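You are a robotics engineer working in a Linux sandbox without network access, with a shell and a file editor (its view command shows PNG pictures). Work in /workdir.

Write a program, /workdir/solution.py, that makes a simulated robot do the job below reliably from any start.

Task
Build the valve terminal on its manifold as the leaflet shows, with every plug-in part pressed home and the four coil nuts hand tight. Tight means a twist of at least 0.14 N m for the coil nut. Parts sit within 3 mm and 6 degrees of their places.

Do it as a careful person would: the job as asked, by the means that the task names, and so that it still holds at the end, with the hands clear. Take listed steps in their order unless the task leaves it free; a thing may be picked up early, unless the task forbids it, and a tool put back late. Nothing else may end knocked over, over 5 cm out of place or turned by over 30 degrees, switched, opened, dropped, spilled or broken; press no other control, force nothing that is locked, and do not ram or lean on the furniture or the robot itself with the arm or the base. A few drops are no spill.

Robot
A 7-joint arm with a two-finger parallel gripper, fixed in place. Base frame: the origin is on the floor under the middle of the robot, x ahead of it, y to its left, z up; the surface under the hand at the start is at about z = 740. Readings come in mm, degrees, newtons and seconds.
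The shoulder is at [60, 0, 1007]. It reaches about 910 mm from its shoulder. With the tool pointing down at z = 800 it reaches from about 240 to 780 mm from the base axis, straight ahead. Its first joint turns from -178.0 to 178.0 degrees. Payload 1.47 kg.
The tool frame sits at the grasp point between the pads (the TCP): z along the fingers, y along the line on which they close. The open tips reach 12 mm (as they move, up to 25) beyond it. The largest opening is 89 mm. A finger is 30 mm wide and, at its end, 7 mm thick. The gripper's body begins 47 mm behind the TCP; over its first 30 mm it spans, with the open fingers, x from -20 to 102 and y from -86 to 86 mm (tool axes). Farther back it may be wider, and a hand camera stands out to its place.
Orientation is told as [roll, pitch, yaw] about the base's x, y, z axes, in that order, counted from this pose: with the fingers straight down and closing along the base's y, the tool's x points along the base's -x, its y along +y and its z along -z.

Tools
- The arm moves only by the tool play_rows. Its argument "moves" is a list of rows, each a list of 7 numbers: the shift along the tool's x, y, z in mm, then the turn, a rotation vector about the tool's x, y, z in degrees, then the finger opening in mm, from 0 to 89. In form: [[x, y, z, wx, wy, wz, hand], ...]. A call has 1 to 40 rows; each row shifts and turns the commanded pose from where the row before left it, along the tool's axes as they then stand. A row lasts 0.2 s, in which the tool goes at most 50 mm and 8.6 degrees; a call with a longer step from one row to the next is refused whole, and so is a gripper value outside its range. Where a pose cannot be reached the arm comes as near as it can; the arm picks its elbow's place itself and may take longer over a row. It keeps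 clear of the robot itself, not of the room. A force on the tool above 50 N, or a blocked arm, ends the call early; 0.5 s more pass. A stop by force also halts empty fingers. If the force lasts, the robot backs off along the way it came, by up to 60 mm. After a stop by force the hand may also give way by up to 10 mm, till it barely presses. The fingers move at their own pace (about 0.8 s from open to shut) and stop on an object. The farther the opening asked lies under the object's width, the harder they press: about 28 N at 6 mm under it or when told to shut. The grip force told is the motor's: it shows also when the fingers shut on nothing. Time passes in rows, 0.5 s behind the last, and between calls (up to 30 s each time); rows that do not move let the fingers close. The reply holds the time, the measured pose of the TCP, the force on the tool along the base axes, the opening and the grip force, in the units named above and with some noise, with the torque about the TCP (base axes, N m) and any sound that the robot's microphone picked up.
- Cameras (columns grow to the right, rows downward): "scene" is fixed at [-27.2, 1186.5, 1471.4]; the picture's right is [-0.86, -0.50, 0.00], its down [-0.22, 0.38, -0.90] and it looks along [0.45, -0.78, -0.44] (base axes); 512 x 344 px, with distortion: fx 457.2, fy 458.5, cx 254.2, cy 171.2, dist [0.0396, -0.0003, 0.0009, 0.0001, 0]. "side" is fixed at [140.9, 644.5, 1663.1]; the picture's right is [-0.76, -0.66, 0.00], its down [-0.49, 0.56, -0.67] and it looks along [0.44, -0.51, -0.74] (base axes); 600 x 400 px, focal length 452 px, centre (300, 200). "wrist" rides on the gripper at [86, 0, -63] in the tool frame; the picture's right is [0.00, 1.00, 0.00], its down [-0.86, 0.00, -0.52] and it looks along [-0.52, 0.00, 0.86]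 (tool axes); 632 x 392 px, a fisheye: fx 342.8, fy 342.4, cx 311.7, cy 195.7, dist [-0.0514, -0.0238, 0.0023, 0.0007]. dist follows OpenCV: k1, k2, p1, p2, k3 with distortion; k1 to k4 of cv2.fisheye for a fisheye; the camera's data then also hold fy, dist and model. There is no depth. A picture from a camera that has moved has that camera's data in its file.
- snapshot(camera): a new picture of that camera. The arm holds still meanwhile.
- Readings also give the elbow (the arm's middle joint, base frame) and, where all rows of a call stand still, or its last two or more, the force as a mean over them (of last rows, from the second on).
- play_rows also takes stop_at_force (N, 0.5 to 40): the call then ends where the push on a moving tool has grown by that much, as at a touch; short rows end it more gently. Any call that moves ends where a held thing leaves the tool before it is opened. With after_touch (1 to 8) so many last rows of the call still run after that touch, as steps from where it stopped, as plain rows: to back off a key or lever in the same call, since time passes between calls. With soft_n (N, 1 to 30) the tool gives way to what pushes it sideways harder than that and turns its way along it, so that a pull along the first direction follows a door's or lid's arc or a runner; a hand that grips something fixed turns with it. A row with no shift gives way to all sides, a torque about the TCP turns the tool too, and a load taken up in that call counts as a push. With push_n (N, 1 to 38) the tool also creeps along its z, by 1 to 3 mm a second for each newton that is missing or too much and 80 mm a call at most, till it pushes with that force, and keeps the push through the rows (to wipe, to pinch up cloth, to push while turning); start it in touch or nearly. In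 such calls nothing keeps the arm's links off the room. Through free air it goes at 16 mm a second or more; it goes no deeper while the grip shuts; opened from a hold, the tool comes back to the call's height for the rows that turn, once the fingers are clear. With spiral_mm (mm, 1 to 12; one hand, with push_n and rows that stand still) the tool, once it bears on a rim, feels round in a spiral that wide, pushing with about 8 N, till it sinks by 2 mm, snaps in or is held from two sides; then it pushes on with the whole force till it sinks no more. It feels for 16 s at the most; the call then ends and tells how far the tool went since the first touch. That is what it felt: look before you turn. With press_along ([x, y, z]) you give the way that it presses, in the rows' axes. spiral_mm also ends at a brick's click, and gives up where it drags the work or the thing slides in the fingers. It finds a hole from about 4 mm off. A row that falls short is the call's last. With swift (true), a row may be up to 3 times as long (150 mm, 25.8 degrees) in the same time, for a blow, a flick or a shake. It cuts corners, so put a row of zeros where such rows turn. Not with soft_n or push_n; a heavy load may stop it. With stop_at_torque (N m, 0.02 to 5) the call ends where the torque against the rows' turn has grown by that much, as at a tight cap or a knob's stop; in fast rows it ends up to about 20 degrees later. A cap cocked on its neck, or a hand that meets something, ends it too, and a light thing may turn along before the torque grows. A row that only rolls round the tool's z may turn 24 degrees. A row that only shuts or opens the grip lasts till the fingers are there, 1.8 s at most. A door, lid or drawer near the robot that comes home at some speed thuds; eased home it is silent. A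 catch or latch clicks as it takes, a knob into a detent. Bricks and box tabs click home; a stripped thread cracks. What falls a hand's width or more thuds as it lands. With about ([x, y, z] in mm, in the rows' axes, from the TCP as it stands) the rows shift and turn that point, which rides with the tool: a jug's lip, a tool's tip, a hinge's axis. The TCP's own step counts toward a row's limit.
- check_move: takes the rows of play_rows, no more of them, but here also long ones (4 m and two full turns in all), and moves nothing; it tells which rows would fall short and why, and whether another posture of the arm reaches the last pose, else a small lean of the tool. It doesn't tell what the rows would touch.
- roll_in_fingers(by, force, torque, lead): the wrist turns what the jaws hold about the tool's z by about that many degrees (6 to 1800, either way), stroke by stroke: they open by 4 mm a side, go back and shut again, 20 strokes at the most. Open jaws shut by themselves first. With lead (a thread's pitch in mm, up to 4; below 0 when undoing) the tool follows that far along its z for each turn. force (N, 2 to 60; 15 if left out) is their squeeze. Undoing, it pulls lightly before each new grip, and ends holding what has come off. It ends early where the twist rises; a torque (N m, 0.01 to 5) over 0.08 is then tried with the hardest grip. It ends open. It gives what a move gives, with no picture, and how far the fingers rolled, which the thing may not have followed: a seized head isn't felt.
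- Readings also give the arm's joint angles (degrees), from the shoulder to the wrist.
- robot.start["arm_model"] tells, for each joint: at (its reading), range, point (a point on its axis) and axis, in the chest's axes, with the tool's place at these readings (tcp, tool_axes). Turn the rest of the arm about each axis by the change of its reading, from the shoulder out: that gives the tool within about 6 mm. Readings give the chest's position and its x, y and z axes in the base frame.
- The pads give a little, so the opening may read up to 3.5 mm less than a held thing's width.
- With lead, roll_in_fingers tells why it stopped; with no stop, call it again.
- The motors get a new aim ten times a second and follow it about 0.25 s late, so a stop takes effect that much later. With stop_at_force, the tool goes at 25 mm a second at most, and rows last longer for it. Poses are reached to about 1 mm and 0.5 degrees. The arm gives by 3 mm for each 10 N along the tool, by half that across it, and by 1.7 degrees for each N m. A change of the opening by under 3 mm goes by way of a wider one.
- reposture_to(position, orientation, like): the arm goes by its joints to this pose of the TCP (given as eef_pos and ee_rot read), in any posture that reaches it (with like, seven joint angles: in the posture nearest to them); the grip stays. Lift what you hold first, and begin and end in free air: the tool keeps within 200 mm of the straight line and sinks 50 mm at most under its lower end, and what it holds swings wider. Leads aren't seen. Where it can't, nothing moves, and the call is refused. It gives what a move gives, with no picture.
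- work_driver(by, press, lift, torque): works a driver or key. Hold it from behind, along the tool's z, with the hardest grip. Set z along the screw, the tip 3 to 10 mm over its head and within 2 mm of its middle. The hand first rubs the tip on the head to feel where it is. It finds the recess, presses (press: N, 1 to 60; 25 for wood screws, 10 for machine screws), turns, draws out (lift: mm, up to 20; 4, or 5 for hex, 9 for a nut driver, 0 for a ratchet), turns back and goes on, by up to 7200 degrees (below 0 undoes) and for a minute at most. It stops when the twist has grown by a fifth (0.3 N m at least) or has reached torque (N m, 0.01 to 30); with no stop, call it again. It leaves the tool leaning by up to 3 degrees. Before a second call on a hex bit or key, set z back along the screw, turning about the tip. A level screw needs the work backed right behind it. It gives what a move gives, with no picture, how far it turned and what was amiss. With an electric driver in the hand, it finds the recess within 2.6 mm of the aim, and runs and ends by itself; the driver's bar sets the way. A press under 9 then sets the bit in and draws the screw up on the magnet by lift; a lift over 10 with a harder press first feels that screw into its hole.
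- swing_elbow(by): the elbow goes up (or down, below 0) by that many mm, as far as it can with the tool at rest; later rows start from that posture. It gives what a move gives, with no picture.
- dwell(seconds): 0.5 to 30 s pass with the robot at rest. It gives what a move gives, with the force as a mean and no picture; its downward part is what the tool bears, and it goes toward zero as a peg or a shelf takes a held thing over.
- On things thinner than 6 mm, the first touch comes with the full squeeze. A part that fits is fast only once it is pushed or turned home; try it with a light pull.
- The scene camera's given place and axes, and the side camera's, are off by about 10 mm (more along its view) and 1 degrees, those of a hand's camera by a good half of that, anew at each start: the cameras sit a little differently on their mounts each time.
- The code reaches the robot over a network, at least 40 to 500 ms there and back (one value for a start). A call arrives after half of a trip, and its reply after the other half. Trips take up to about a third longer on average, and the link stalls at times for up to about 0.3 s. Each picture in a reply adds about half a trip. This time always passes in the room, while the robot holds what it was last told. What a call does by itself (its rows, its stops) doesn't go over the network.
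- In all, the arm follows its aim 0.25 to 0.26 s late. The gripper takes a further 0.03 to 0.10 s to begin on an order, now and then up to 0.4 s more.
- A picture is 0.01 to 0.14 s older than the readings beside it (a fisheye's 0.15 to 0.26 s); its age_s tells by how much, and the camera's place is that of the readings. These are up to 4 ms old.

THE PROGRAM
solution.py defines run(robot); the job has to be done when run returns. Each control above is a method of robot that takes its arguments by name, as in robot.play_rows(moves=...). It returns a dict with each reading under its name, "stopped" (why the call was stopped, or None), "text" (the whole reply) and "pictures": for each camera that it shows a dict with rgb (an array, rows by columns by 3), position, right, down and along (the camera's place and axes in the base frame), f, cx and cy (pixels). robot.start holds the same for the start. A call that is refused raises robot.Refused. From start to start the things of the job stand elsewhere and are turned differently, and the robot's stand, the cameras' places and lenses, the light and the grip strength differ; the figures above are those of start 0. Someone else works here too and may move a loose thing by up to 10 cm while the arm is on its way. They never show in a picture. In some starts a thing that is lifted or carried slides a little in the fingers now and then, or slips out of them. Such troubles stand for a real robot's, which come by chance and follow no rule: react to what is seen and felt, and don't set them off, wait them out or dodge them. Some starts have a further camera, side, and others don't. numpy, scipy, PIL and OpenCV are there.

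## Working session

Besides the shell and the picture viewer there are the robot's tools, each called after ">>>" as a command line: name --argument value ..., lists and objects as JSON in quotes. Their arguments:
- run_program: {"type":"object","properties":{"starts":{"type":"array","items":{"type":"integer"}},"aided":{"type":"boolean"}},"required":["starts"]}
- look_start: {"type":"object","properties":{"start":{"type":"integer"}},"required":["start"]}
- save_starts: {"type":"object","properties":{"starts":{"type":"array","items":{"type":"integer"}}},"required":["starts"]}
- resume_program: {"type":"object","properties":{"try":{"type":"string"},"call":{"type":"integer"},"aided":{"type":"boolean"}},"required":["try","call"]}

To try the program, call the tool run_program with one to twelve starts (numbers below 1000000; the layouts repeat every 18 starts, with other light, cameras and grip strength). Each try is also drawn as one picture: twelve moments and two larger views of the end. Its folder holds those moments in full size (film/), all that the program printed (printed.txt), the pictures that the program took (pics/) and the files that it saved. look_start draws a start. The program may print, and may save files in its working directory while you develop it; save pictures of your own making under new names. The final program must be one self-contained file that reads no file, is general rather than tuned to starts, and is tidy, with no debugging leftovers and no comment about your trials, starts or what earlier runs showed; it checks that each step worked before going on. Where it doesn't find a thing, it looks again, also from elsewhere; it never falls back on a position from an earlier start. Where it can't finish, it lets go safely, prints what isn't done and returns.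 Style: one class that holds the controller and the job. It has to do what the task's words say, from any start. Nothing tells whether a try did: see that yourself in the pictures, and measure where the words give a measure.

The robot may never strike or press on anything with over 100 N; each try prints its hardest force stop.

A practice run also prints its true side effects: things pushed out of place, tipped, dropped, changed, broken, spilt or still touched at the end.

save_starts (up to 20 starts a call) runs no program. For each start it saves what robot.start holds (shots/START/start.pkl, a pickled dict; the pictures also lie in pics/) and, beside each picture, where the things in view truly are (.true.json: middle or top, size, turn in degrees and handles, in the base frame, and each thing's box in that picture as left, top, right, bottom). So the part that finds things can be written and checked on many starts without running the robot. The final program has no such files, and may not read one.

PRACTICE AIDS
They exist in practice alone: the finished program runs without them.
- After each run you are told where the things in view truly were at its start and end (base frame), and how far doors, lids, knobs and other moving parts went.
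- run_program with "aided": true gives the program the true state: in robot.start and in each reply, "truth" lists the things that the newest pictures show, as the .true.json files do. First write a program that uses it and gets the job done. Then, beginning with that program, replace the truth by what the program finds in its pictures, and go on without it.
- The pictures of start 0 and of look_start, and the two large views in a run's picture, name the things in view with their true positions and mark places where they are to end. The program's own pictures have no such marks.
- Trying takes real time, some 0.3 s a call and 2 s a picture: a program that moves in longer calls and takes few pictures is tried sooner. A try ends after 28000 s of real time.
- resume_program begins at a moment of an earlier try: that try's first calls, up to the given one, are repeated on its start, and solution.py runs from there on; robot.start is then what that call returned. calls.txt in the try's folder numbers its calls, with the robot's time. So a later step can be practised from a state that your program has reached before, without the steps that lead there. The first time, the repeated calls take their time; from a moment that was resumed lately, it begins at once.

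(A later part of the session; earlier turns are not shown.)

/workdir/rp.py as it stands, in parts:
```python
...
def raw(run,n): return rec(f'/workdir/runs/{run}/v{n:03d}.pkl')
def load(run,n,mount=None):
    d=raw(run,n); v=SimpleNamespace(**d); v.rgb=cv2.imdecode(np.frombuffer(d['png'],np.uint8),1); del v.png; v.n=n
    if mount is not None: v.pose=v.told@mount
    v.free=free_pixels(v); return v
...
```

```bash
cd /workdir && sed -n 1,260p job.py
```

```text
# ---------------------------------------------------------------- the job

STILL = np.zeros(6)
TIGHT = 0.17  # N m; the task asks for 0.14
NUT_CLEAR = 34  # an opening that turns freely round a nut


class ValveTerminal:
    """Controls the arm and does the job.  A step that fails raises RuntimeError and is tried again."""

    def __init__(self, robot):
        self.robot, self.opening, self.mount, self.balance = robot, 89, np.eye(4), None
        self.manifold, self.furnishings, self.loose, self.built = None, [], [], []
        self.held, self.dropped_at, self.surveys, self.unsure = None, None, 0, True
        self.snapped, self.unseated = False, []  # whether a snap was heard; places where a part may have come loose
        self.steps = list(STEPS)
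        self.read(robot.start)
        self.aim = self.tool

    # ------------------------------------------------------------ moving

    def read(self, reply):
        self.reply = reply
        self.tool = pose_of(Rotation.from_euler("xyz", reply["ee_rot"], degrees=True).as_matrix() @ DOWN, reply["eef_pos"])
        self.twist = to_polar(self.tool, 180 - reply["joint angles"][6])[5]
        self.snapped |= "snap" in str(reply.get("heard"))
        if "pop" in str(reply.get("heard")):
            self.unseated.append(self.tool[:3, 3])

    def play(self, rows, **options):
        """Plays rows of shifts and turns; tells whether something stopped them."""
        for first in range(0, len(rows), 40):
            batch = rows[first:first + 40]
            self.read(self.robot.play_rows(moves=[[*map(float, row), float(self.opening)] for row in batch], **options))
            for row in batch:
                self.aim = self.aim @ pose_of(turn(row[3:]), row[:3])
            lag = inv(self.aim) @ self.tool
            if self.reply["stopped"] or "push_n" in options or norm(lag[:3, 3]) > 3 or norm(turn_of(lag)) > 2:
                self.aim = self.tool
            if self.held and self.reply["width"] < self.held.width / 2:
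                self.held, self.dropped_at = None, self.tool[:3, 3]
                raise RuntimeError("it slipped out of the fingers")
            if self.reply["stopped"]:
                return True
        return False

    def move(self, *poses, step=48, **options):
        return self.play(rows_along([self.aim, *poses], step) + [STILL], **options)

    def rise(self, height):
        self.move(shifted(self.aim, height * UP))

    def set_fingers(self, opening):
        self.opening = opening
        self.play([STILL] * 2)

    def settle_at(self, pose, **options):
        """Corrects the aim till the tool stands at the pose; tells whether something stopped it."""
        for _ in range(4):
            error, twist = (pose - self.tool)[:3, 3], turn_of(pose @ inv(self.tool))
            if norm(error[:2]) < 0.6 and abs(error[2]) < 1 and norm(twist) < 0.6:
                break
            if self.move(pose_of(turn(twist) @ self.aim[:3, :3], self.aim[:3, 3] + error), **options):
                return True
        return False

    def push_down(self, force, rows=8, **options):
        self.play([STILL] * rows, push_n=force, press_along=(-self.aim[2, :3]).tolist(), **options)

    def ease_off(self, opening):
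        """Opens the fingers after a push, which leaves the commanded pose deeper than the tool."""
        self.set_fingers(opening)
        self.aim = self.tool

    def terrain(self, without=None):
        fixed = [make_thing(shape, self.manifold) for shape in (MANIFOLD_OUTLINE, PIN_ROWS, CARTONS, WALLS)]
        return make_terrain([thing for thing in fixed + self.furnishings + self.built + self.loose if thing is not without], self.manifold[2, 3])

    def route_to(self, goal, terrain):
        load = apply(inv(self.held.hold), self.held.part.shape.corners) if self.held else np.zeros((0, 3))
        return route(terrain, self.aim, self.twist, goal, self.held.width if self.held else self.opening, load)

    def reaches(self, poses):
        rows = rows_along(poses, np.inf, np.inf)
        return "would fall short" not in self.robot.check_move(moves=[[*map(float, row), float(self.opening)] for row in rows])

    def travel(self, goal, terrain):
        poses = self.route_to(goal, terrain)
        if not self.reaches(poses):
            raise RuntimeError("the arm does not get there")
        if self.move(*poses[1:], goal) or norm((self.tool - goal)[:3, 3]) > 8:
            raise RuntimeError("the arm was stopped on its way")

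    def hover(self, tool, terrain, opening, back):
        """The tool's pose drawn back along the fingers, and raised if that is too low to travel."""
        tool = shifted(tool, -back * tool[:3, 2])
        return shifted(tool, max(0, -headroom(terrain, tool[None], opening)[0]) * UP)

    # ------------------------------------------------------------ looking

    def look(self):
        picture = self.robot.snapshot(camera="wrist")["pictures"]["wrist"]
        return make_view(picture, self.tool, self.reply["width"], self.mount)

    def looks(self, shots):
        """Pictures from those of the (eye, target, twist) shots that the arm reaches."""
        terrain, views = self.terrain(), []
        if self.opening < 89:
            self.move(self.hover(self.aim, terrain, 89, 0))
            self.set_fingers(89)
        for shot in shots:
            poses = self.route_to(viewpoint(terrain, *shot), terrain)
            if self.reaches(poses):
                if self.move(*poses[1:], poses[-1]):
                    raise RuntimeError("the arm was stopped on its way")
                views.append(self.look())
        return views

    def ring(self, target, twists, distance):
        """Shots of the target from several sides, each with the fingers pointing down."""
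        sights = [(upright_tool(target, twist) @ CAMERA)[:3, 2] for twist in twists]
        return [(target - distance * sight, target, twist) for sight, twist in zip(sights, twists)]

    def rate(self, views):
        """Rates the views' pixels for the paints of loose things."""
        clutter = [(make_thing(MANIFOLD_OUTLINE, self.manifold), ("grey", "white", "black", "tray")),
                   (make_thing(PIN_ROWS, self.manifold), ("brass", "yellow"))]
        clutter += [(thing, {prism[3] for prism in thing.shape.prisms}) for thing in self.built]
        for view in views:
            rate_paints(view, self.balance)
            mask_paints(view, clutter)

    def find_manifold(self):
        """Finds the manifold, and on it calibrates the hand camera's mount and colours."""
        bench = 740
        view = make_view(self.robot.start["pictures"]["wrist"], self.tool, self.reply["width"], self.mount)
        sure, pose = find_manifold(view, bench)
        for around in (0, 25, -25, 0):
            if sure < 1:
                place = from_polar(around, 330, bench + 330, 0, 0, 0)[:3, 3]
                self.robot.reposture_to(position=place.tolist(), orientation=[0, 0, around])
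                self.read(self.robot.dwell(seconds=0.5))
                self.aim = self.tool
                sure, pose = max((sure, pose), find_manifold(self.look(), bench), key=lambda found: found[0])
        self.manifold = pose
        self.furnishings = [make_thing(shape, pose @ start) for shape, start in FURNISHINGS]
        near, far = apply(pose, np.array([(0, 60, 30), (0, -80, 30)]))
        shots = self.ring(near, (30, 90, 170), 190) + self.ring(far, (190, 270, 330), 190)
        close = self.looks(shots if self.twist < 180 else shots[::-1])
        views = close + self.looks(self.survey_shots())
        pose, _, mount = fit_edges(MANIFOLD, pose, views, (50, 50, 0.01, 0.01, 0.01, 5), (25, 20, 16, 12, 9, 6, 4), mount=np.eye(4))
        self.manifold, met, self.mount = fit_edges(MANIFOLD, pose, views, (50, 50, 5, 0.01, 0.01, 5), (3, 3, 2, 2, 2), mount=mount)
        if met < 0.6:
            raise RuntimeError("the manifold was not found")
        self.balance = colour_balance(close, self.manifold)
        self.survey(views)

    def survey_shots(self):
        """Passes along the bench; later surveys look from other places, and also along its near edge."""
        spots, shots = np.linspace(-480, 480, 7) + (0, -50, 50)[self.surveys % 3], []
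        passes = ((-150, -70, 90), (100, 110, 270), (-250, -240, 230))[:2 + (self.surveys > 0)]
        for eye, target, twist in passes:
            shots += [(*apply(self.manifold, np.array([(eye, y, 300 - self.surveys % 2 * 30), (target, y * 1.03, 0)])), twist) for y in spots]
            spots = spots[::-1]
        return shots if self.twist < 180 else shots[::-1]

    def survey(self, views=None):
        """Finds the trays, the leaflet and all loose parts anew."""
        if views is None:
            ends = apply(self.manifold, np.array([(0, 90, 30), (0, -110, 30)]))
            views = self.looks(self.survey_shots() + [shot for end in ends for shot in self.ring(end, (90, 180, 270), 220)])
        self.surveys += 1
        self.rate(views)
        for thing in self.furnishings:
            thing.pose, met = find_furnishing(thing.shape, thing.pose, views)
        self.loose = []
        self.search(views, apply(self.manifold, grid(np.arange(-330, 330, 4), np.arange(-610, 590, 4), [0])).reshape(165, -1, 3))
        self.unsure = False

    def look_round(self, place):
        """Finds anew the loose parts round a place, from close by."""
        place = np.r_[place[:2], self.manifold[2, 3] + 15]
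        views = self.looks(self.ring(place, (60, 130, 230, 300) if self.twist < 180 else (300, 230, 130, 60), 230))
        self.rate(views)
        self.loose = [part for part in self.loose if abs(middle_of(part) - place)[:2].max() > 70]
        self.search(views, place + grid(np.arange(-140, 141, 4), np.arange(-140, 141, 4), [0]).reshape(71, -1, 3))
        self.unsure = bool(self.missing())

    def missing(self):
        return Counter(kind for kind, _ in self.steps) - Counter(part.kind for part in self.loose)

    def search(self, views, places):
        outline, leaflet = make_thing(MANIFOLD_OUTLINE, self.manifold), make_thing(LEAFLET_OUTLINE, self.furnishings[0].pose)
        for view in views:
            mask_paints(view, [(thing, PAINTS) for thing in (leaflet, make_thing(CARTONS, self.manifold), make_thing(BEYOND_BENCH, self.manifold))])
        floor = make_terrain([outline] + self.furnishings[1:] + self.built, self.manifold[2, 3], (0, -3))
        self.loose += find_parts(views, self.missing(), places, floor, [outline, leaflet], self.built + self.loose)

    def others(self, thing):
        return [other for other in [make_thing(MANIFOLD_OUTLINE, self.manifold)] + self.built + self.loose if other is not thing]

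    def confirm(self, part):
        """Whether a picture shows the part where it is believed to lie; if so its pose is refined."""
        view, others = self.look(), self.others(part)
        steps = grid(np.arange(-4, 5), np.arange(-4, 5), [0], [0], [0], np.arange(-6, 7, 2))
        support = seek_edges(part.shape, part.pose, view, steps, np.eye(3), others) - 0.004 * norm(steps, axis=1)
        start = nudged(part.shape, part.pose, steps[support.argmax()])
        pose, met, _ = fit_edges(part.shape, start, [view], (2, 2, 0.01, 0.01, 0.01, 3), (4, 3, 3), others)
        self.rate([view])
        rate, _ = agreement(make_thing(part.shape, pose), [view])
        if met + rate / 200 < 0.5 or rate < 0:
            return False
        part.pose = pose
        return True

    def look_in_hand(self):
        """Measures how the part sits between the fingers; one that has slid or turned much is held badly."""
        view, shape, closing = self.look(), self.held.part.shape, self.tool[:3, 1]
        pose, level = self.tool @ inv(self.held.hold), unit(np.cross(UP, closing))
        axes = np.c_[level, closing, np.cross(level, closing)]
        steps = grid(np.arange(-7, 8), [0], np.arange(-4, 25), [0], np.arange(-25, 26, 2.5), [0])
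        support = seek_edges(shape, pose, view, steps, axes) - 0.02 * np.sqrt(norm(steps * (2, 0, 0.6, 0, 0.4, 0), axis=1))
        step = steps[support.argmax()]
        pose, met, _ = fit_edges(shape, nudged(shape, pose, step, axes), [view], (0.3, 0.1, 0.3, 0.1, 1, 0.1), (5, 4, 3), axes=axes)
        if met > 0.35:
            self.held.hold = inv(pose) @ self.tool
            self.held.badly |= norm(step[:3]) > 7 or abs(step[4]) > 12

    def inspect(self, thing):
        """How high a built part stands over its place and how far it is turned; inf if it is not seen there."""
        terrain = self.terrain()
        if self.opening < 89:
            self.move(self.hover(self.aim, terrain, 89, 0))
            self.set_fingers(89)
        view, = self.looks(self.ring(middle_of(thing), [np.clip(self.twist, 40, 320)], 165)) or [self.look()]
        steps = grid([0], [0], np.arange(-2, 14, 0.5), [0], [0], [0] if thing.shape.round else np.arange(-12, 13, 1.5))
        support = seek_edges(thing.shape, thing.pose, view, steps, np.eye(3), self.others(thing))
        start = nudged(thing.shape, thing.pose, steps[support.argmax()])
        pose, met, _ = fit_edges(thing.shape, start, [view], (0.1, 0.1, 1, 0.1, 0.1, 2), (3, 3), self.others(thing))
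        return (pose[2, 3] - thing.pose[2, 3], turn_of(pose @ inv(thing.pose))[2]) if met > 0.35 else (np.inf, 0)

    # ------------------------------------------------------------ handling parts

    def plan_grasps(self, parts, goal):
        """Grasps of any of the parts, best first; skewed ones only where no straight one fits."""
        terrains = [(part, self.terrain(part)) for part in parts]
        grasps = [grasp for part, terrain in terrains for grasp in grasps_of(part, terrain, goal)]
        if len(grasps) < 20 and not parts[0].shape.round:
            grasps += [grasp for part, terrain in terrains for skew in (12, -12, 24, -24, 36, -36) for grasp in grasps_of(part, terrain, goal, skew)]
        return sorted(grasps, key=lambda grasp: grasp.cost)

    def reachable_grasp(self, grasps):
        """The first of the grasps that the arm reaches, with the poses that lead over it."""
        terrain, refused = self.terrain(), []
        for grasp in grasps:
            if len(refused) < 12 and all(norm(turn_of(inv(grasp.tool) @ tool)) > 12 for tool in refused):
                self.opening = max(grasp.opening, 50)
                poses = self.route_to(self.hover(grasp.tool, terrain, self.opening, 70), terrain)
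```

```bash
cd /workdir && sed -n 260,502p job.py; cat hooks.py; cat rp.py
```

```text
                poses = self.route_to(self.hover(grasp.tool, terrain, self.opening, 70), terrain)
                if self.reaches(poses + [shifted(grasp.tool, 50 * UP), grasp.tool]):
                    return grasp, poses
                refused.append(grasp.tool)
        raise RuntimeError("the arm reaches no grasp")

    def pick(self, grasps):
        """Looks at a part once more from close by, grasps it and lifts it."""
        grasp, poses = self.reachable_grasp(grasps)
        part, before = grasp.part, grasp.part.pose
        if self.move(*poses[1:], poses[-1]):
            raise RuntimeError("the arm was stopped on its way")
        if not self.confirm(part):
            self.look_round(middle_of(part))
            raise RuntimeError("it is not where it was")
        moved = middle_of(part) - apply(before, part.shape.middle)[0]
        tool = shifted(grasp.tool, moved) if part.shape.round and abs(before[2, 2]) > 0.9 else part.pose @ inv(before) @ grasp.tool
        approach = unit(UP - tool[:3, 1] * tool[2, 1])
        self.opening = grasp.opening
        over = shifted(tool, 20 * approach + (max(self.aim[2, 3] - tool[2, 3], 60) - 20) * UP)
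        self.move(over)
        self.settle_at(over)
        self.move(shifted(tool, 20 * approach), tool, stop_at_force=6)
        if norm((self.tool - tool)[:3, 3]) < 3.5:
            self.set_fingers(0)
        if not -4.5 < self.reply["width"] - grasp.width < 2.5:
            self.set_fingers(grasp.opening)
            self.rise(80)
            self.look_round(middle_of(part))
            raise RuntimeError("the fingers did not close on it")
        error = inv(tool) @ self.tool
        grasp.hold = grasp.hold @ pose_of(turn(turn_of(error) * LEFT), error[:3, 3] * (1, 0, 1))
        self.loose = [other for other in self.loose if other is not part]
        self.held, grasp.badly = grasp, False
        self.move(shifted(self.aim, 15 * UP), step=6)

    def release(self):
        width, self.held = self.held.width, None
        self.ease_off(min(width + RELEASE, 89))

    def park(self):
        """Sets the held part down on a bare place."""
        terrain, grasp = self.terrain(), self.held
        for spot in open_spots(terrain, self.manifold, self.tool[:3, 3])[:200:20]:
            cost, pose = parking(terrain, grasp, spot)
            if np.isfinite(cost) and self.reaches(self.route_to(shifted(pose @ grasp.hold, 70 * UP), terrain)):
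                break
        self.travel(shifted(pose @ grasp.hold, 70 * UP), terrain)
        self.look_in_hand()
        tool = pose @ grasp.hold
        self.move(shifted(tool, 40 * UP))
        self.settle_at(shifted(tool, 40 * UP))
        if not self.move(shifted(tool, 4 * UP), stop_at_force=3):
            self.move(shifted(tool, -5 * UP), step=1, stop_at_force=1.5)
        self.loose.append(make_thing(grasp.part.shape, pose, grasp.part.kind))
        self.release()
        self.rise(70)
        if grasp.badly:
            self.look_round(spot)

    def touch(self, tool, terrain):
        """Brings the closed finger tips to just over a pose."""
        self.opening = 0
        self.travel(self.hover(tool, terrain, 0, 30), terrain)
        self.settle_at(shifted(tool, (self.aim[2, 3] - tool[2, 3]) * UP))
        self.move(shifted(tool, 2 * UP), stop_at_force=3)

    def drag(self, part):
        """Slides a boxed-in part into the open, with the closed finger tips pressed on its top."""
        tool, way = dragging(self.terrain(part), part)
        self.touch(tool, self.terrain())
        self.push_down(5)
        self.play([np.r_[2.5 * way @ self.aim[:3, :3], 0, 0, 0]] * 20, push_n=5, stop_at_force=15)
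        self.rise(70)
        self.look_round(middle_of(part) + 25 * way)

    def pose_for(self, goal, terrain):
        """The tool's pose with the held part at its goal, or None if it needs another hold."""
        cost, tool = placing(terrain, self.held, goal)
        return tool if np.isfinite(cost) and not self.held.badly else None

    def bring_over(self, goal):
        """Takes the held part to just over where it enters; gives the tool's pose at the goal, or None if it needs another hold."""
        terrain, entry = self.terrain(), self.held.part.shape.entry
        tool = self.pose_for(goal, terrain)
        if tool is not None:
            self.travel(shifted(tool, (entry + 40) * UP), terrain)
            self.look_in_hand()
            tool = self.pose_for(goal, terrain)
        if tool is not None:
            self.travel(shifted(tool, (entry + 40) * UP), terrain)
            if self.move(shifted(tool, (entry + 8) * UP), stop_at_force=3) or self.settle_at(shifted(tool, (entry + 2.5) * UP), stop_at_force=3):
                self.withdraw("it touched something too soon")
        return tool

    def withdraw(self, reason):
        self.held.badly = True
        self.rise(45)
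        raise RuntimeError(reason)

    def plug_in(self, tool):
        """Feels the held part onto its pins, stem or port and pushes it home."""
        entry, force, self.snapped = self.held.part.shape.entry, 8 if self.held.part.kind == "coil" else 13, False
        self.push_down(force, 12, spiral_mm=4)
        if not self.snapped:
            self.push_down(force, soft_n=2)
        if not self.snapped and self.tool[2, 3] - tool[2, 3] > max(entry - 8, 3):
            self.withdraw("it did not go in")
        if not self.snapped and self.held.part.kind != "coil":
            self.unseated.append(self.tool[:3, 3])
        self.release()
        self.rise(60)

    def press(self, thing):
        """Presses a built part home with the closed finger tips."""
        terrain, skin = self.terrain(), apply(thing.pose, thing.shape.skin)
        top = skin[skin[:, 2] > skin[:, 2].max() - 1].mean(0)
        top[2] = height_at(terrain, top, 8)
        self.touch(pose_of(self.manifold[:3, :3] @ turn(180 * UP) @ DOWN, top + tip_depth(0) * UP), terrain)
        self.push_down(16)
        self.rise(50)

    def press_unseated(self):
        """Presses home the plug-in parts near which one was heard coming loose, or not heard snapping in."""
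        for thing in self.built:
            if thing.kind not in ("coil", "nut") and any(abs(place - middle_of(thing))[1] < 32 for place in self.unseated):
                self.press(thing)
        self.unseated = []

    def roll(self, degrees, step, axis=UP, **options):
        count = int(abs(degrees) / step) + 1
        return self.play([np.r_[0, 0, 0, axis * degrees / count]] * count + [STILL] * 2, **options)

    def start_nut(self):
        """Gives the held nut its first turn, about its own axis; it has caught the thread if it sinks."""
        nut = inv(self.held.hold)
        self.push_down(3, 6)
        height = self.tool[2, 3]
        self.roll(310, 8.3, -nut[:3, 2], about=nut[:3, 3].tolist(), push_n=3, press_along=(-nut[:3, 2]).tolist(), stop_at_torque=0.1)
        if height - self.tool[2, 3] < 0.4:
            self.withdraw("it did not catch the thread")
        self.held = None
        self.ease_off(NUT_CLEAR)

    def regrip_nut(self, nut, twist, opening):
        """Takes a new hold of a nut on its thread, with the finger tips well above the coil."""
        tool = upright_tool(nut.pose[:3, 3] + (6 + tip_depth(22)) * UP, twist)
        self.move(upright_tool(tool[:3, 3], self.twist))
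        self.roll(self.twist - twist, 23)
        self.settle_at(tool)
        self.set_fingers(opening)
        if abs(self.reply["width"] - 21.5) > 3:
            self.set_fingers(NUT_CLEAR)
            self.rise(60)
            self.dropped_at = middle_of(nut)
            raise RuntimeError("it is not on its thread")

    def tighten(self, nut):
        """Runs a started nut down with a light grip, then tightens it slowly with a firm one; tells whether it got tight."""
        seated = tight = False
        for _ in range(14):
            if tight:
                break
            self.regrip_nut(nut, 200 if seated else 345, 0 if seated else 17.3)
            if seated:
                seated = tight = self.roll(94, 2.5, stop_at_torque=TIGHT)
            else:
                seated = self.roll(330, 23, push_n=3, stop_at_torque=0.08)
            self.ease_off(NUT_CLEAR)
        self.rise(60)
        self.unseated.append(middle_of(nut))
        return tight

    # ------------------------------------------------------------ the steps

    def fetch(self, kind, goal):
        """Picks up a part of this kind, after looking for it or making room round it if need be."""
        if self.dropped_at is not None:
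            self.look_round(self.dropped_at)
            self.dropped_at = None
        for _ in range(3):
            if self.unsure or not any(part.kind == kind for part in self.loose):
                self.survey()
        parts = [part for part in self.loose if part.kind == kind]
        if not parts:
            raise RuntimeError("it was not found")
        parts = [part for part in parts if middle_of(part)[2] > self.manifold[2, 3] + DECK] or parts
        grasps = self.plan_grasps(parts, goal)
        if not grasps:
            self.drag(parts[0])
            raise RuntimeError("there was no room to grasp it")
        self.pick(grasps)

    def build_in(self, kind, goal):
        """One try at a step; tells whether the part is now in its place, or was only set down for another hold."""
        thing = make_thing(PARTS[kind], goal, kind)
        if not self.held:
            self.fetch(kind, goal)
        tool = self.bring_over(goal)
        if tool is None:
            self.park()
            return False
        if kind == "nut":
            self.start_nut()
            if not self.tighten(thing):
                print("Not done: a nut does not get tight.")
        else:
            self.plug_in(tool)
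        self.built.append(thing)
        self.press_unseated()
        if self.inspect(thing)[0] > 2.5 and kind != "nut":
            self.built.pop()
            self.dropped_at = middle_of(thing)
            raise RuntimeError("it does not sit in its place")
        return True

    def build(self):
        self.find_manifold()
        while self.steps:
            kind, place = self.steps[0]
            for _ in range(14):
                try:
                    if self.build_in(kind, self.manifold @ pose_of(place=place)):
                        break
                except (RuntimeError, self.robot.Refused) as trouble:
                    print(f"{kind}: {trouble}")
            else:
                raise RuntimeError(f"the {kind} could not be built in")
            self.steps.pop(0)

    def run(self):
        try:
            self.build()
        except (RuntimeError, self.robot.Refused) as trouble:
            print(f"Stopped, as {trouble}. Not done: {', '.join(kind for kind, _ in self.steps)}.")
        if self.held:
            with contextlib.suppress(RuntimeError, self.robot.Refused):
                self.park()
        self.rise(60)


def run(robot):
    ValveTerminal(robot).run()


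# ================= dev hooks (not in the final file)
import time as _t, pickle as _p, resource as _r, traceback as _tb
np.set_printoptions(suppress=True, precision=1, linewidth=250)
_F = open('log.txt', 'w', buffering=1); _S = SimpleNamespace(depth=0, t=0, n=0, calls=0, job=None, truth=None, view=None)
def L(*a): print(f'{_S.calls:4d} {_S.t:6.0f}', ' ' * _S.depth, *a, file=_F)
_STD = ('pictures','truth','text','elbow','chest position','chest axes','joint angles','time_s','wrist','scene','side',"joints allow a turn about the tool's z of",'stopped','eef_pos','ee_rot','force','mean force','ft_torque','width','finger_force','arm_model')
class _Proxy:
    def __init__(s, r): s.r = r; s.start = r.start; s.Refused = r.Refused
    def __getattr__(s, name):
        def f(**k):
            _S.calls += 1; o = getattr(s.r, name)(**k); _S.t = o.get('time_s', _S.t)
            if 'truth' in o: _S.truth = o['truth']
            if name == 'check_move':
                if 'would fall short' in o: L('. check', o['text'][:230].replace('\n', ' '))
            elif name != 'snapshot':
                opt = {a: (np.round(b, 2).tolist() if a != 'moves' else len(b)) for a, b in k.items() if a not in ('press_along', 'about')}
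                L('.', opt, o['eef_pos'], o['ee_rot'], 'F', o.get('mean force', o['force']), 'Tz', o['ft_torque'][2], 'w', o['width'], o['finger_force'], ('STOP ' + str(o['stopped'])[:90]) if o['stopped'] else '', {a: b for a, b in o.items() if a not in _STD} or '')
            return o
        return f
def _true(kind, place):
    name = {'coil': 'solenoid coil', 'nut': 'coil nut'}.get(kind, 'air valve' if 'valve' in kind else kind)
    c = [t for t in _S.truth or [] if t['name'] == name]
    return min(c, key=lambda t: norm(np.array(t['centre']) - place)) if c else None
def _err(kind, pose):
    c = apply(pose, PARTS[kind].middle)[0]; t = _true(kind, c)
    if not t: return ''
    return f"ERR {c - t['centre']} yaw {0 if PARTS[kind].round else (np.degrees(np.arctan2(pose[1, 0], pose[0, 0])) - t['yaw'] - 90 + 180) % 360 - 180:.1f} tilt {angle(pose[:3, 2], UP):.0f}/{t['tilt']}"
def _wrap(name, before=None, after=None):
    f = getattr(ValveTerminal, name)
    def g(self, *a, **k):
        L('>', name, before(self, *a, **k) if before else ''); _S.depth += 1; c = _t.process_time(); _S.where = getattr(_S, 'where', []) + [name]
        try: r = f(self, *a, **k)
        except Exception as e: L('!!', name, repr(e)); raise
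        finally: _S.depth -= 1; _S.where.pop()
        if after: L('<', name, after(self, r, *a, **k), f'cpu {_t.process_time() - c:.1f}')
        return r
    setattr(ValveTerminal, name, g)
def _rel(j, p): return apply(inv(j.manifold), p)[0].round()
def _state(j):
    c = lambda ts: [(t.kind, t.pose) for t in ts]
    return dict(manifold=j.manifold, mount=j.mount, balance=j.balance, furn=[t.pose for t in j.furnishings], loose=c(j.loose), built=c(j.built), steps=j.steps,
                held=j.held and (j.held.part.kind, j.held.hold, j.held.width, j.held.most_lean), opening=j.opening, calls=_S.calls)
_look = ValveTerminal.look
def _l(self):
    v = _look(self); _S.n += 1; _S.view = v
    d = {k: x for k, x in vars(v).items() if k not in ('rgb', 'free')}; d.update(png=cv2.imencode('.png', v.rgb)[1].tobytes(), truth=_S.truth, where=list(_S.where), state=_state(self), subject=getattr(_S, 'subject', None))
    _p.dump(d, open(f'v{_S.n:03d}.pkl', 'wb')); L('picture', _S.n); return v
ValveTerminal.look = _l
_fit = fit_edges
def fit_edges(shape, pose, views, *a, **k):
    r = _fit(shape, pose, views, *a, **k); _S.met = r[1]
    if _S.where[-1] in ('find_manifold',): L('met', round(r[1], 2), r[0][:3, 3], r[2][:3, 3])
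    return r
_ag = agreement
def agreement(*a):
    _S.ag = _ag(*a); return _S.ag
_ff = find_furnishing
def find_furnishing(*a):
    r = _ff(*a); L('furnishing', _rel(_S.job, r[0][:3, 3]), round(r[1], 2)); return r
def _subj(j, t): _S.subject = (t.kind, t.pose); _S.pose = t.pose; return f'{t.kind} {_rel(j, middle_of(t))}'
def _h0(j): _S.hold = j.held.hold; return ''
def _h1(j, r):
    d = inv(j.held.hold) @ _S.hold; mid = j.held.part.shape.middle
    return f"badly {j.held.badly} met {_S.met:.2f} moved {(apply(inv(j.held.hold), mid) - apply(inv(_S.hold), mid))[0]} pitch {turn_of(d)[1]:.1f} new {_err(j.held.part.kind, j.tool @ inv(j.held.hold))} old {_err(j.held.part.kind, j.tool @ inv(_S.hold))}"
_found = lambda j, r, *a: f"{len(j.loose)} missing {dict(j.missing())} " + '; '.join(f'{p.kind} {_rel(j, middle_of(p))} {_err(p.kind, p.pose)}' for p in j.loose if _true(p.kind, middle_of(p)) and norm(_true(p.kind, middle_of(p))['centre'] - middle_of(p)) > 2.5)
_wrap('find_manifold'); _wrap('survey', None, _found); _wrap('look_round', lambda j, p: _rel(j, p), _found)
_wrap('confirm', _subj, lambda j, r, p: f'{r} met {_S.met:.2f} rate {_S.ag[0]:.0f} moved {(p.pose - _S.pose)[:3, 3]} {_err(p.kind, p.pose)}')
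_wrap('look_in_hand', _h0, _h1); _wrap('inspect', _subj, lambda j, r, t: f'{np.round(r, 1)} met {_S.met:.2f} {_err(t.kind, t.pose)}')
_wrap('plan_grasps', None, lambda j, r, *a: len(r))
_wrap('reachable_grasp', None, lambda j, r, *a: f'{r[0].part.kind} {_rel(j, middle_of(r[0].part))} cost {r[0].cost:.1f} lean {angle(r[0].hold[:3, 2], -UP):.0f} tilt {angle(r[0].tool[:3, 2], -UP):.0f} twist {to_polar(r[0].tool)[5]:.0f} w {r[0].width}/{r[0].opening} hold {r[0].hold[:3, 3]}')
_wrap('build_in', lambda j, k, g: f'{k} ========')
_wrap('plug_in', lambda j, t: f'home z {t[2, 3]:.1f} off {(j.tool - t)[:3, 3]}', lambda j, r, t: j.snapped)
_wrap('tighten', None, lambda j, r, t: f"{r} coil {_err('coil', shifted(t.pose, -26 * UP))} nut {_err('nut', t.pose)}")
for _n in ('pick', 'park', 'bring_over', 'press', 'start_nut', 'drag', 'align_coil', 'recover', 'finish'):
    if hasattr(ValveTerminal, _n): _wrap(_n)
def run(robot):
    _S.where = ['run']; j = _S.job = ValveTerminal(_Proxy(robot))
    try:
        RESUME(j) if 'RESUME' in globals() else j.run()
    except Exception: L(_tb.format_exc()); print(_tb.format_exc()[-500:])
    print('time', round(_S.t), 'cpu', round(_t.process_time()), 'MB', _r.getrusage(0).ru_maxrss // 1024, 'pics', _S.n)
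"""replay helpers for dev runs"""
import od
from od import *
exec(open('/workdir/job.py').read(),od.__dict__)
ValveTerminal=od.ValveTerminal
T=make_thing
def raw(run,n): return rec(f'/workdir/runs/{run}/v{n:03d}.pkl')
def load(run,n,mount=None):
    d=raw(run,n); v=SimpleNamespace(**d); v.rgb=cv2.imdecode(np.frombuffer(d['png'],np.uint8),1); del v.png; v.n=n
    if mount is not None: v.pose=v.told@mount
    v.free=free_pixels(v); return v
def job(run,n):
    s=raw(run,n)['state']; j=ValveTerminal.__new__(ValveTerminal); mk=lambda l:[T(PARTS[k],p,k) for k,p in l]
    j.manifold,j.mount,j.balance,j.steps,j.opening=s['manifold'],s['mount'],s['balance'],s['steps'],s['opening']; j.surveys=1
    j.furnishings=[T(sh,p) for (sh,_),p in zip(FURNISHINGS,s['furn'])]; j.loose=mk(s['loose']); j.built=mk(s['built']); h=s['held']
    j.held=h and SimpleNamespace(part=T(PARTS[h[0]],None,h[0]),hold=h[1],width=h[2],most_lean=h[3]); return j
def groups(run,word):
    """picture numbers of each survey / look_round"""
    out=[];cur=None
    for l in open(f'/workdir/runs/{run}/log.txt'):
        w=l.split()
        if len(w)<4: continue
        if w[2]=='>' and w[3]==word: cur=[]; out.append(cur)
        elif w[2]=='<' and w[3]==word: cur=None
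        elif w[2]=='picture' and cur is not None: cur.append(int(w[3]))
    return [g for g in out if g]
def show(v,path=None):
    return v.rgb[...,::-1]
```

```bash
cd /workdir && awk '$1>=88 && $1<=160' runs/015_start3/log.txt | cut -c1-230 | head -130
```

```text
  88    144    . {'moves': 2} [433.4, 352.3, 848.2] [0.0, 0.1, 112.2] F [-0.6, -0.2, -0.3] Tz 0.0 w 40.1 0.1  
  89    145    . {'moves': 2} [435.0, 352.8, 849.8] [0.2, -0.4, 112.2] F [0.2, 0.4, 0.3] Tz 0.05 w 40.1 0.0  
  90    146    . {'moves': 2} [433.3, 353.0, 849.6] [0.0, 0.1, 112.5] F [0.7, -0.3, 0.9] Tz -0.01 w 40.1 0.0  
  91    150    . {'moves': 4, 'stop_at_force': 6} [435.2, 352.8, 779.7] [0.0, 0.1, 112.5] F [-0.1, 0.1, -0.2] Tz -0.04 w 40.1 0.0  
  92    151    . {'moves': 2} [435.1, 352.7, 779.5] [0.0, 0.1, 112.5] F [0.23, -0.05, -0.08] Tz 0.06 w 22.2 27.4  
  93    152    . {'moves': 4} [434.0, 353.3, 794.5] [0.0, 0.1, 112.5] F [1.0, 0.1, 0.4] Tz 0.0 w 22.2 27.8  
  93    152   > bring_over 
  95    157    . {'moves': 18} [535.5, -17.0, 855.6] [-0.1, 0.2, -179.9] F [0.35, 0.17, -0.98] Tz 0.02 w 22.2 27.5  
  95    157    > look_in_hand 
  96    157     picture 25
  96    157    < look_in_hand badly False met 0.82 moved [-0.3  0.   0.1] pitch 0.2 new ERR [-0.5  0.   0.3] yaw 0.1 tilt 0/0 old ERR [-0.2  0.   0.4] yaw 0.1 tilt 0/0 cpu 0.2
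  98    160    . {'moves': 7} [536.4, -16.3, 856.6] [-0.1, 0.2, -179.9] F [0.17, 0.0, -0.17] Tz 0.0 w 22.2 27.7  
  99    162    . {'moves': 2, 'stop_at_force': 3} [535.9, -16.8, 825.1] [-0.1, 0.2, -179.9] F [0.1, 1.5, -0.9] Tz 0.02 w 22.2 27.9  
 100    163    . {'moves': 2, 'stop_at_force': 3} [535.3, -15.9, 819.5] [0.2, -0.2, -179.9] F [0.4, -0.1, 0.2] Tz 0.01 w 22.2 27.9  
 100    163   > plug_in home z 809.6 off [0.1 0.2 9.9]
 101    166    . {'moves': 12, 'push_n': 13, 'spiral_mm': 4} [534.6, -16.2, 809.6] [0.0, 0.1, -180.0] F [-1.95, 0.22, 6.81] Tz -0.03 w 22.2 28.0 STOP stopped in row 11: it sank and bears again, or is held from two sides; the comma
 102    167    . {'moves': 2} [534.6, -16.2, 809.6] [0.0, 0.1, -180.0] F [0.03, -0.04, 0.02] Tz 0.0 w 30.1 0.1  
 103    168    . {'moves': 3} [535.3, -14.8, 869.3] [0.0, 0.1, -180.0] F [-0.1, -0.1, -0.7] Tz -0.02 w 30.1 0.1  
 103    168   < plug_in True cpu 0.0
 103    168   > inspect blanking plate [ 0.  0. 44.]
 104    170    . {'moves': 2} [535.3, -14.9, 868.8] [0.0, 0.1, -180.0] F [-0.04, 0.12, 0.06] Tz 0.01 w 30.1 0.0  
 105    171    . {'moves': 2} [535.3, -14.9, 868.8] [0.0, 0.1, -180.0] F [-0.04, -0.2, 0.02] Tz 0.03 w 88.5 0.1  
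 107    174    . {'moves': 7} [534.1, -14.8, 861.9] [0.0, 0.1, -180.0] F [0.02, 0.18, -0.09] Tz -0.03 w 88.5 0.0  
 108    174    picture 26
 108    174   < inspect [-0.1 -0.1] met 0.82 ERR [ 0.  -0.1  0.3] yaw 0.0 tilt 0/0 cpu 0.5
 108    174  > build_in blue valve ========
 108    174   > plan_grasps 
 108    174   < plan_grasps 119 cpu 0.5
 108    174   > pick 
 108    174    > reachable_grasp 
 109    174    < reachable_grasp blue valve [146. -82.  28.] cost 1.0 lean 0 tilt 0 twist 159 w 64/82 hold [ 0.   3.  25.9] cpu 0.1
 110    178    . {'moves': 11} [678.5, -96.4, 836.2] [0.0, 0.0, 150.0] F [0.16, -0.31, 0.08] Tz -0.03 w 81.8 0.1  
 110    178    > confirm blue valve [146. -82.  28.]
 111    178     picture 27
 111    178    < confirm True met 0.68 rate 55 moved [-0.  -0.3 -0. ] ERR [-0.3 -0.1 -0.2] yaw -0.6 tilt 0/0 cpu 0.3
 112    180    . {'moves': 2} [678.5, -96.5, 836.2] [0.0, 0.0, 149.5] F [0.6, -0.6, -0.9] Tz 0.0 w 81.8 0.1  
 113    181    . {'moves': 2} [676.8, -96.2, 836.3] [0.0, 0.0, 149.5] F [0.2, -0.2, -0.6] Tz -0.05 w 81.8 0.0  
 114    184    . {'moves': 4, 'stop_at_force': 6} [677.6, -96.8, 765.6] [0.0, 0.0, 149.5] F [0.8, -0.2, -0.3] Tz -0.03 w 81.8 0.0  
 115    186    . {'moves': 2} [677.2, -96.5, 765.8] [0.0, 0.0, 149.5] F [0.05, -0.05, 0.05] Tz 0.01 w 64.2 27.7  
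 116    188    . {'moves': 4} [678.2, -97.0, 781.0] [0.0, 0.0, 149.5] F [0.6, 0.4, -0.7] Tz 0.0 w 64.2 27.7  
 116    188   > bring_over 
 118    192    . {'moves': 15} [533.8, 77.6, 846.7] [0.1, -0.3, 90.3] F [0.15, 0.24, -1.09] Tz -0.02 w 64.2 28.2  
 118    192    > look_in_hand 
 119    192     picture 28
 119    192    < look_in_hand badly False met 0.70 moved [-0.  -0.  -0.3] pitch 1.3 new ERR [-0.2 -0.3 -0.1] yaw -0.7 tilt 1/0 old ERR [-0.2 -0.3 -0.4] yaw -0.7 tilt 0/0 cpu 0.2
 121    194    . {'moves': 7} [533.5, 78.3, 846.9] [0.0, -1.4, 89.8] F [0.15, 0.11, -1.26] Tz -0.02 w 64.2 28.1  
 122    196    . {'moves': 2, 'stop_at_force': 3} [533.1, 77.9, 815.7] [0.0, -1.4, 89.8] F [-0.3, 1.4, -1.4] Tz 0.01 w 64.2 27.7  
 123    198    . {'moves': 2, 'stop_at_force': 3} [533.9, 78.5, 809.0] [0.0, -1.4, 90.3] F [-0.3, 0.8, -0.3] Tz 0.01 w 64.2 27.7  
 123    198   > plug_in home z 799.6 off [-0.1 -0.3  9.4]
 124    201    . {'moves': 12, 'push_n': 13, 'spiral_mm': 4} [534.0, 78.0, 799.5] [-0.1, -0.7, 90.3] F [-2.06, -1.57, 5.67] Tz -0.03 w 64.2 28.2 STOP stopped in row 12: it sank and bears again, or is held from two sides; the comma
 125    202    . {'moves': 2} [534.0, 78.0, 799.5] [-0.1, -0.7, 90.3] F [0.31, -0.13, -0.3] Tz 0.0 w 71.5 0.1  
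 126    203    . {'moves': 3} [534.2, 77.3, 858.5] [-0.1, -0.7, 90.3] F [0.4, -1.4, -1.0] Tz 0.02 w 71.5 0.0  
 126    203   < plug_in True cpu 0.0
 126    203   > inspect blue valve [-0. 92. 62.]
 127    205    . {'moves': 2} [534.3, 77.3, 858.4] [-0.1, -0.7, 90.3] F [0.14, -0.04, -0.19] Tz 0.0 w 71.5 0.1  
 128    206    . {'moves': 2} [534.3, 77.3, 858.4] [-0.1, -0.7, 90.3] F [-0.09, 0.0, 0.09] Tz -0.02 w 88.6 0.1  
 130    209    . {'moves': 8} [540.7, 76.2, 878.8] [4.4, 0.1, 82.6] F [0.05, -0.25, -0.01] Tz 0.0 w 88.6 0.1  
 131    209    picture 29
 131    209   < inspect [-0.3  0.1] met 0.69 ERR [-0.  -0.1 -0.2] yaw -1.0 tilt 0/0 cpu 0.5
 131    209  > build_in green valve ========
 131    209   > plan_grasps 
 131    209   < plan_grasps 246 cpu 0.7
 131    209   > pick 
 131    209    > reachable_grasp 
 132    209    < reachable_grasp green valve [193. 225.  27.] cost 1.5 lean 0 tilt 0 twist 341 w 64/82 hold [ 0.   0.  25.9] cpu 0.2
 133    219    . {'moves': 39} [727.2, 208.0, 837.3] [0.3, 0.1, -1.6] F [0.05, 0.17, -0.37] Tz 0.0 w 81.4 0.1  
 133    219    > confirm green valve [193. 225.  27.]
 134    219     picture 30
 134    219    < confirm True met 0.56 rate 52 moved [ 0.3  0.1 -0. ] ERR [ 0.5 -0.  -0.2] yaw 0.4 tilt 0/0 cpu 0.3
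 135    220    . {'moves': 2} [727.9, 208.6, 836.8] [0.3, 0.1, -1.6] F [-0.2, -0.7, -0.4] Tz 0.0 w 81.4 0.1  
 136    222    . {'moves': 2} [727.7, 208.9, 835.7] [-0.1, -0.2, -1.6] F [0.3, 0.7, 0.3] Tz 0.01 w 81.4 0.0  
 137    225    . {'moves': 4, 'stop_at_force': 6} [727.7, 208.9, 766.8] [0.3, 0.1, -1.6] F [-0.1, 0.4, -0.4] Tz 0.0 w 81.4 0.1  
 138    227    . {'moves': 2} [727.7, 208.8, 766.8] [0.4, 0.1, -1.6] F [0.02, -0.17, 0.04] Tz -0.02 w 63.8 27.9  
 139    228    . {'moves': 4} [727.6, 209.1, 781.9] [0.3, 0.1, -1.6] F [-0.3, 0.0, -1.1] Tz -0.02 w 63.8 28.2  
 139    228   > bring_over 
 141    233    . {'moves': 20} [536.0, 28.9, 880.8] [0.4, 0.4, -89.7] F [0.1, -1.0, 0.1] Tz -0.02 w 0.0 21.6 STOP stopped in row 18: the held thing left the tool; the commanded pose is now the measured on {'heard': 'thud', 'stoppe
 141    233    !! bring_over RuntimeError('it slipped out of the fingers')
 141    233   !! build_in RuntimeError('it slipped out of the fingers')
 141    233  > build_in green valve ========
 141    233   > look_round [  2.  45. 141.]
 142    234    . {'moves': 2} [536.1, 29.1, 880.7] [0.4, 0.4, -89.6] F [0.01, 0.01, 0.12] Tz -0.02 w 0.0 21.8  
 143    236    . {'moves': 2} [536.1, 29.1, 880.8] [0.4, 0.4, -89.6] F [-0.01, -0.05, -0.15] Tz -0.01 w 89.0 0.1  
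 145    239    . {'moves': 13} [524.9, 62.5, 887.8] [-6.3, 0.6, -46.3] F [-0.08, 0.0, 0.13] Tz 0.05 w 89.0 0.1  
 146    239    picture 31
 148    244    . {'moves': 17} [560.0, 52.6, 889.1] [-4.1, -0.1, -119.4] F [-0.06, 0.14, 0.01] Tz -0.04 w 89.0 0.0  
 149    244    picture 32
 151    249    . {'moves': 22} [563.7, 8.9, 889.0] [4.5, 0.3, 126.5] F [0.02, -0.03, 0.27] Tz 0.01 w 89.0 0.1  
 152    249    picture 33
 154    254    . {'moves': 17} [528.4, -4.9, 888.7] [6.1, 0.6, 53.3] F [0.31, 0.06, -0.06] Tz 0.01 w 89.0 0.0  
 155    254    picture 34
 155    254   < look_round 11 missing {'nut': 1, 'silencer': 2}  cpu 1.8
 155    254   > survey 
 157    261    . {'moves': 23} [446.7, -530.6, 925.2] [-11.0, 17.7, 22.9] F [0.01, -0.14, 0.02] Tz 0.01 w 89.0 0.1  
 158    261    picture 35
 160    265    . {'moves': 11} [442.6, -363.8, 924.4] [-12.3, 18.7, 31.2] F [0.02, 0.18, 0.01] Tz 0.02 w 89.0 0.0  
```

```bash
cd /workdir && export OMP_NUM_THREADS=1 && cat t23.py && python3 - <<'E'
from rp import *
ims=[load('015_start3',n).rgb[...,::-1] for n in (31,32,33,34)]
cv2.imwrite('v/m.png',np.vstack([np.hstack(ims[:2]),np.hstack(ims[2:])]))
for t in raw('015_start3',31)['truth']: print(t['name'],t['centre'],t['yaw'],t['tilt'])
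E
grep -E "< (confirm|look_in_hand|inspect|survey|look_round|reachable|tighten)|!! build_in|====|> (park|drag)" runs/015_start3/log.txt | cut -c1-200 | sed -n 1,50p
```

```text
"""crops of the subject: python3 t23.py run n n ...  (held part if no subject)"""
from rp import *
import sys
run=sys.argv[1]; ims=[]
for a in sys.argv[2:]:
    if '_' in a: run=a; continue
    n=int(a); v=load(run,n); h=v.state['held']
    if v.where[-1]=='look_in_hand': t=T(PARTS[h[0]],v.tool@inv(h[1]),h[0])
    else: t=T(PARTS[v.subject[0]],v.subject[1],v.subject[0])
    c=middle_of(t); px=t.shape.radius*1.3*343/norm(c-v.pose[:3,3]); sc=160/px; q=project(v,c)
    M=np.array([[sc,0,160-sc*q[0]],[0,sc,160-sc*q[1]]]); im=cv2.warpAffine(v.rgb[...,::-1],M,(320,320),flags=cv2.INTER_CUBIC)
    im=np.uint8(255*(im/255.)**0.6); cv2.putText(im,f'{n} {v.where[-1]}',(3,14),0,.5,(0,255,255)); ims.append(im)
while len(ims)%4: ims.append(ims[0]*0)
cv2.imwrite('v/m.png',np.vstack([np.hstack(ims[i:i+4]) for i in range(0,len(ims),4)]))
solenoid coil [674.0, -206.0, 753.0] 95.0 0
solenoid coil [604.0, -567.0, 753.0] 178.0 0
solenoid coil [417.0, -439.0, 753.0] -127.0 0
solenoid coil [328.0, -173.0, 753.0] 101.0 0
air valve [534.0, 76.0, 802.0] -89.0 0
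coil nut [378.0, -37.0, 746.0] -35.0 0
air valve [621.0, 76.0, 751.0] -155.0 90
coil nut [742.0, -457.0, 746.0] 152.0 0
air valve [752.0, 397.0, 768.0] -135.0 0
coil nut [416.0, -554.0, 746.0] 28.0 0
air valve [482.0, 143.0, 774.0] -26.0 0
coil nut [722.0, -304.0, 746.0] -61.0 0
blanking plate [534.0, -16.0, 784.0] -90.0 0
bus module [534.0, 125.0, 800.0] -90.0 0
silencer [478.0, -317.0, 768.0] -152.0 0
silencer [495.0, -481.0, 768.0] -85.0 0
  60     82   < survey 14 missing {'nut': 1, 'silencer': 2}  cpu 16.0
  60     82  > build_in bus module ========
  61     82    < reachable_grasp bus module [112. 166.  26.] cost 0.2 lean 0 tilt 0 twist 127 w 34/52 hold [ 0.   0.  37.4] cpu 0.2
  63    106    < confirm True met 0.82 rate 40 moved [0.3 0.1 0. ] ERR [-0.   0.2  0.3] yaw 0.1 tilt 0/0 cpu 0.3
  70    118    < look_in_hand badly False met 0.60 moved [-0.  -0.1  0. ] pitch 0.0 new ERR [0.6 0.4 0.1] yaw -0.2 tilt 0/0 old ERR [0.6 0.4 0.1] yaw -0.2 tilt 0/0 cpu 0.2
  82    135   < inspect [-0.2 -0.3] met 0.73 ERR [ 0.  -0.1  0.4] yaw 0.0 tilt 0/0 cpu 0.5
  82    135  > build_in blanking plate ========
  83    135    < reachable_grasp blanking plate [-100.  369.   14.] cost 1.2 lean 0 tilt 0 twist 69 w 22/40 hold [ 0.   0.  35.4] cpu 0.2
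  85    140    < confirm True met 0.84 rate 47 moved [-0.3  0.2 -0. ] ERR [-0.1 -0.1  0.3] yaw 0.5 tilt 0/0 cpu 0.2
  96    157    < look_in_hand badly False met 0.82 moved [-0.3  0.   0.1] pitch 0.2 new ERR [-0.5  0.   0.3] yaw 0.1 tilt 0/0 old ERR [-0.2  0.   0.4] yaw 0.1 tilt 0/0 cpu 0.2
 108    174   < inspect [-0.1 -0.1] met 0.82 ERR [ 0.  -0.1  0.3] yaw 0.0 tilt 0/0 cpu 0.5
 108    174  > build_in blue valve ========
 109    174    < reachable_grasp blue valve [146. -82.  28.] cost 1.0 lean 0 tilt 0 twist 159 w 64/82 hold [ 0.   3.  25.9] cpu 0.1
 111    178    < confirm True met 0.68 rate 55 moved [-0.  -0.3 -0. ] ERR [-0.3 -0.1 -0.2] yaw -0.6 tilt 0/0 cpu 0.3
 119    192    < look_in_hand badly False met 0.70 moved [-0.  -0.  -0.3] pitch 1.3 new ERR [-0.2 -0.3 -0.1] yaw -0.7 tilt 1/0 old ERR [-0.2 -0.3 -0.4] yaw -0.7 tilt 0/0 cpu 0.2
 131    209   < inspect [-0.3  0.1] met 0.69 ERR [-0.  -0.1 -0.2] yaw -1.0 tilt 0/0 cpu 0.5
 131    209  > build_in green valve ========
 132    209    < reachable_grasp green valve [193. 225.  27.] cost 1.5 lean 0 tilt 0 twist 341 w 64/82 hold [ 0.   0.  25.9] cpu 0.2
 134    219    < confirm True met 0.56 rate 52 moved [ 0.3  0.1 -0. ] ERR [ 0.5 -0.  -0.2] yaw 0.4 tilt 0/0 cpu 0.3
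 141    233   !! build_in RuntimeError('it slipped out of the fingers')
 141    233  > build_in green valve ========
 155    254   < look_round 11 missing {'nut': 1, 'silencer': 2}  cpu 1.8
 236    373   < survey 13 missing {'silencer': 1}  cpu 15.8
 237    373    < reachable_grasp green valve [87. 92. 11.] cost 13.5 lean 90 tilt 0 twist 199 w 64/82 hold [  0.  -13.9  15. ] cpu 0.2
 239    392    < confirm True met 0.88 rate 56 moved [ 0.2  0.3 -0. ] ERR [-0.   0.   0.2] yaw -177.6 tilt 90/90 cpu 0.3
 245    403   > park 
 249    408    < look_in_hand badly False met 0.88 moved [-0.3  0.   0.4] pitch 0.1 new ERR [-0.5 -0.  -0.5] yaw -130.5 tilt 91/90 old ERR [-0.4  0.3 -0.1] yaw -130.5 tilt 90/90 cpu 0.2
 255    418  > build_in green valve ========
 256    418    < reachable_grasp green valve [-200.  500.   11.] cost 6.8 lean 38 tilt 52 twist 190 w 64/82 hold [  0.  -15.7  27.5] cpu 0.2
 258    422    < confirm True met 0.72 rate 49 moved [-0.7  0.7 -0. ] ERR [-0.7 -0.5  0.4] yaw -177.0 tilt 90/90 cpu 0.3
 263    431   > park 
 267    439    < look_in_hand badly False met 0.78 moved [0.2 0.1 0.5] pitch -0.7 new ERR [-0.1  0.2 -0.4] yaw 0.4 tilt 0/0 old ERR [-0.   0.1  0.1] yaw 0.3 tilt 0/0 cpu 0.2
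 272    448  > build_in green valve ========
 273    448    < reachable_grasp green valve [-200.  500.   28.] cost 0.8 lean 0 tilt 0 twist 210 w 64/82 hold [ 0.   0.  25.9] cpu 0.2
 275    456    < confirm True met 0.67 rate 53 moved [-0.4  0.1 -0. ] ERR [-0.4  0.  -0. ] yaw 0.5 tilt 0/0 cpu 0.3
 283    472    < look_in_hand badly True met 0.37 moved [-1.8 -0.1 21.1] pitch 2.3 new ERR [-6.  -0.9  0.2] yaw -0.3 tilt 2/2 old ERR [-5.7  0.9 21.3] yaw -0.3 tilt 1/2 cpu 0.2
 283    472   > park 
 287    478    < look_in_hand badly True met 0.24 moved [0. 0. 0.] pitch -0.0 new ERR [-0.2 -7.   4.8] yaw -0.3 tilt 0/1 old ERR [-0.2 -7.   4.8] yaw -0.3 tilt 0/1 cpu 0.2
 306    505    < look_round 13 missing {'silencer': 1}  cpu 1.7
 306    505  > build_in green valve ========
 387    626   < survey 13 missing {'silencer': 1}  cpu 14.6
 388    626    < reachable_grasp green valve [-200.  506.   27.] cost 0.8 lean 0 tilt 0 twist 110 w 64/82 hold [ 0.   0.  25.9] cpu 0.2
 390    645    < confirm True met 0.77 rate 55 moved [ 0.   0.1 -0. ] ERR [-0.6  0.1 -0.2] yaw 0.2 tilt 0/0 cpu 0.4
 400    662    < look_in_hand badly False met 0.72 moved [ 0.1 -0.   0.3] pitch -0.3 new ERR [-0.4  0.6 -0.3] yaw 0.1 tilt 0/0 old ERR [-0.5  0.7  0.1] yaw 0.1 tilt 0/0 cpu 0.2
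 404    668   !! build_in RuntimeError('it touched something too soon')
 404    668  > build_in green valve ========
 404    668   > park 
 408    678    < look_in_hand badly True met 0.67 moved [-0.2 -0.   0.3] pitch -0.3 new ERR [ 0.2 -0.6 -0.9] yaw -0.4 tilt 0/0 old ERR [ 0.1 -0.5 -0.6] yaw -0.4 tilt 0/0 cpu 0.2
 428    708    < look_round 13 missing {'silencer': 1}  cpu 1.6
 428    708  > build_in green valve ========
```

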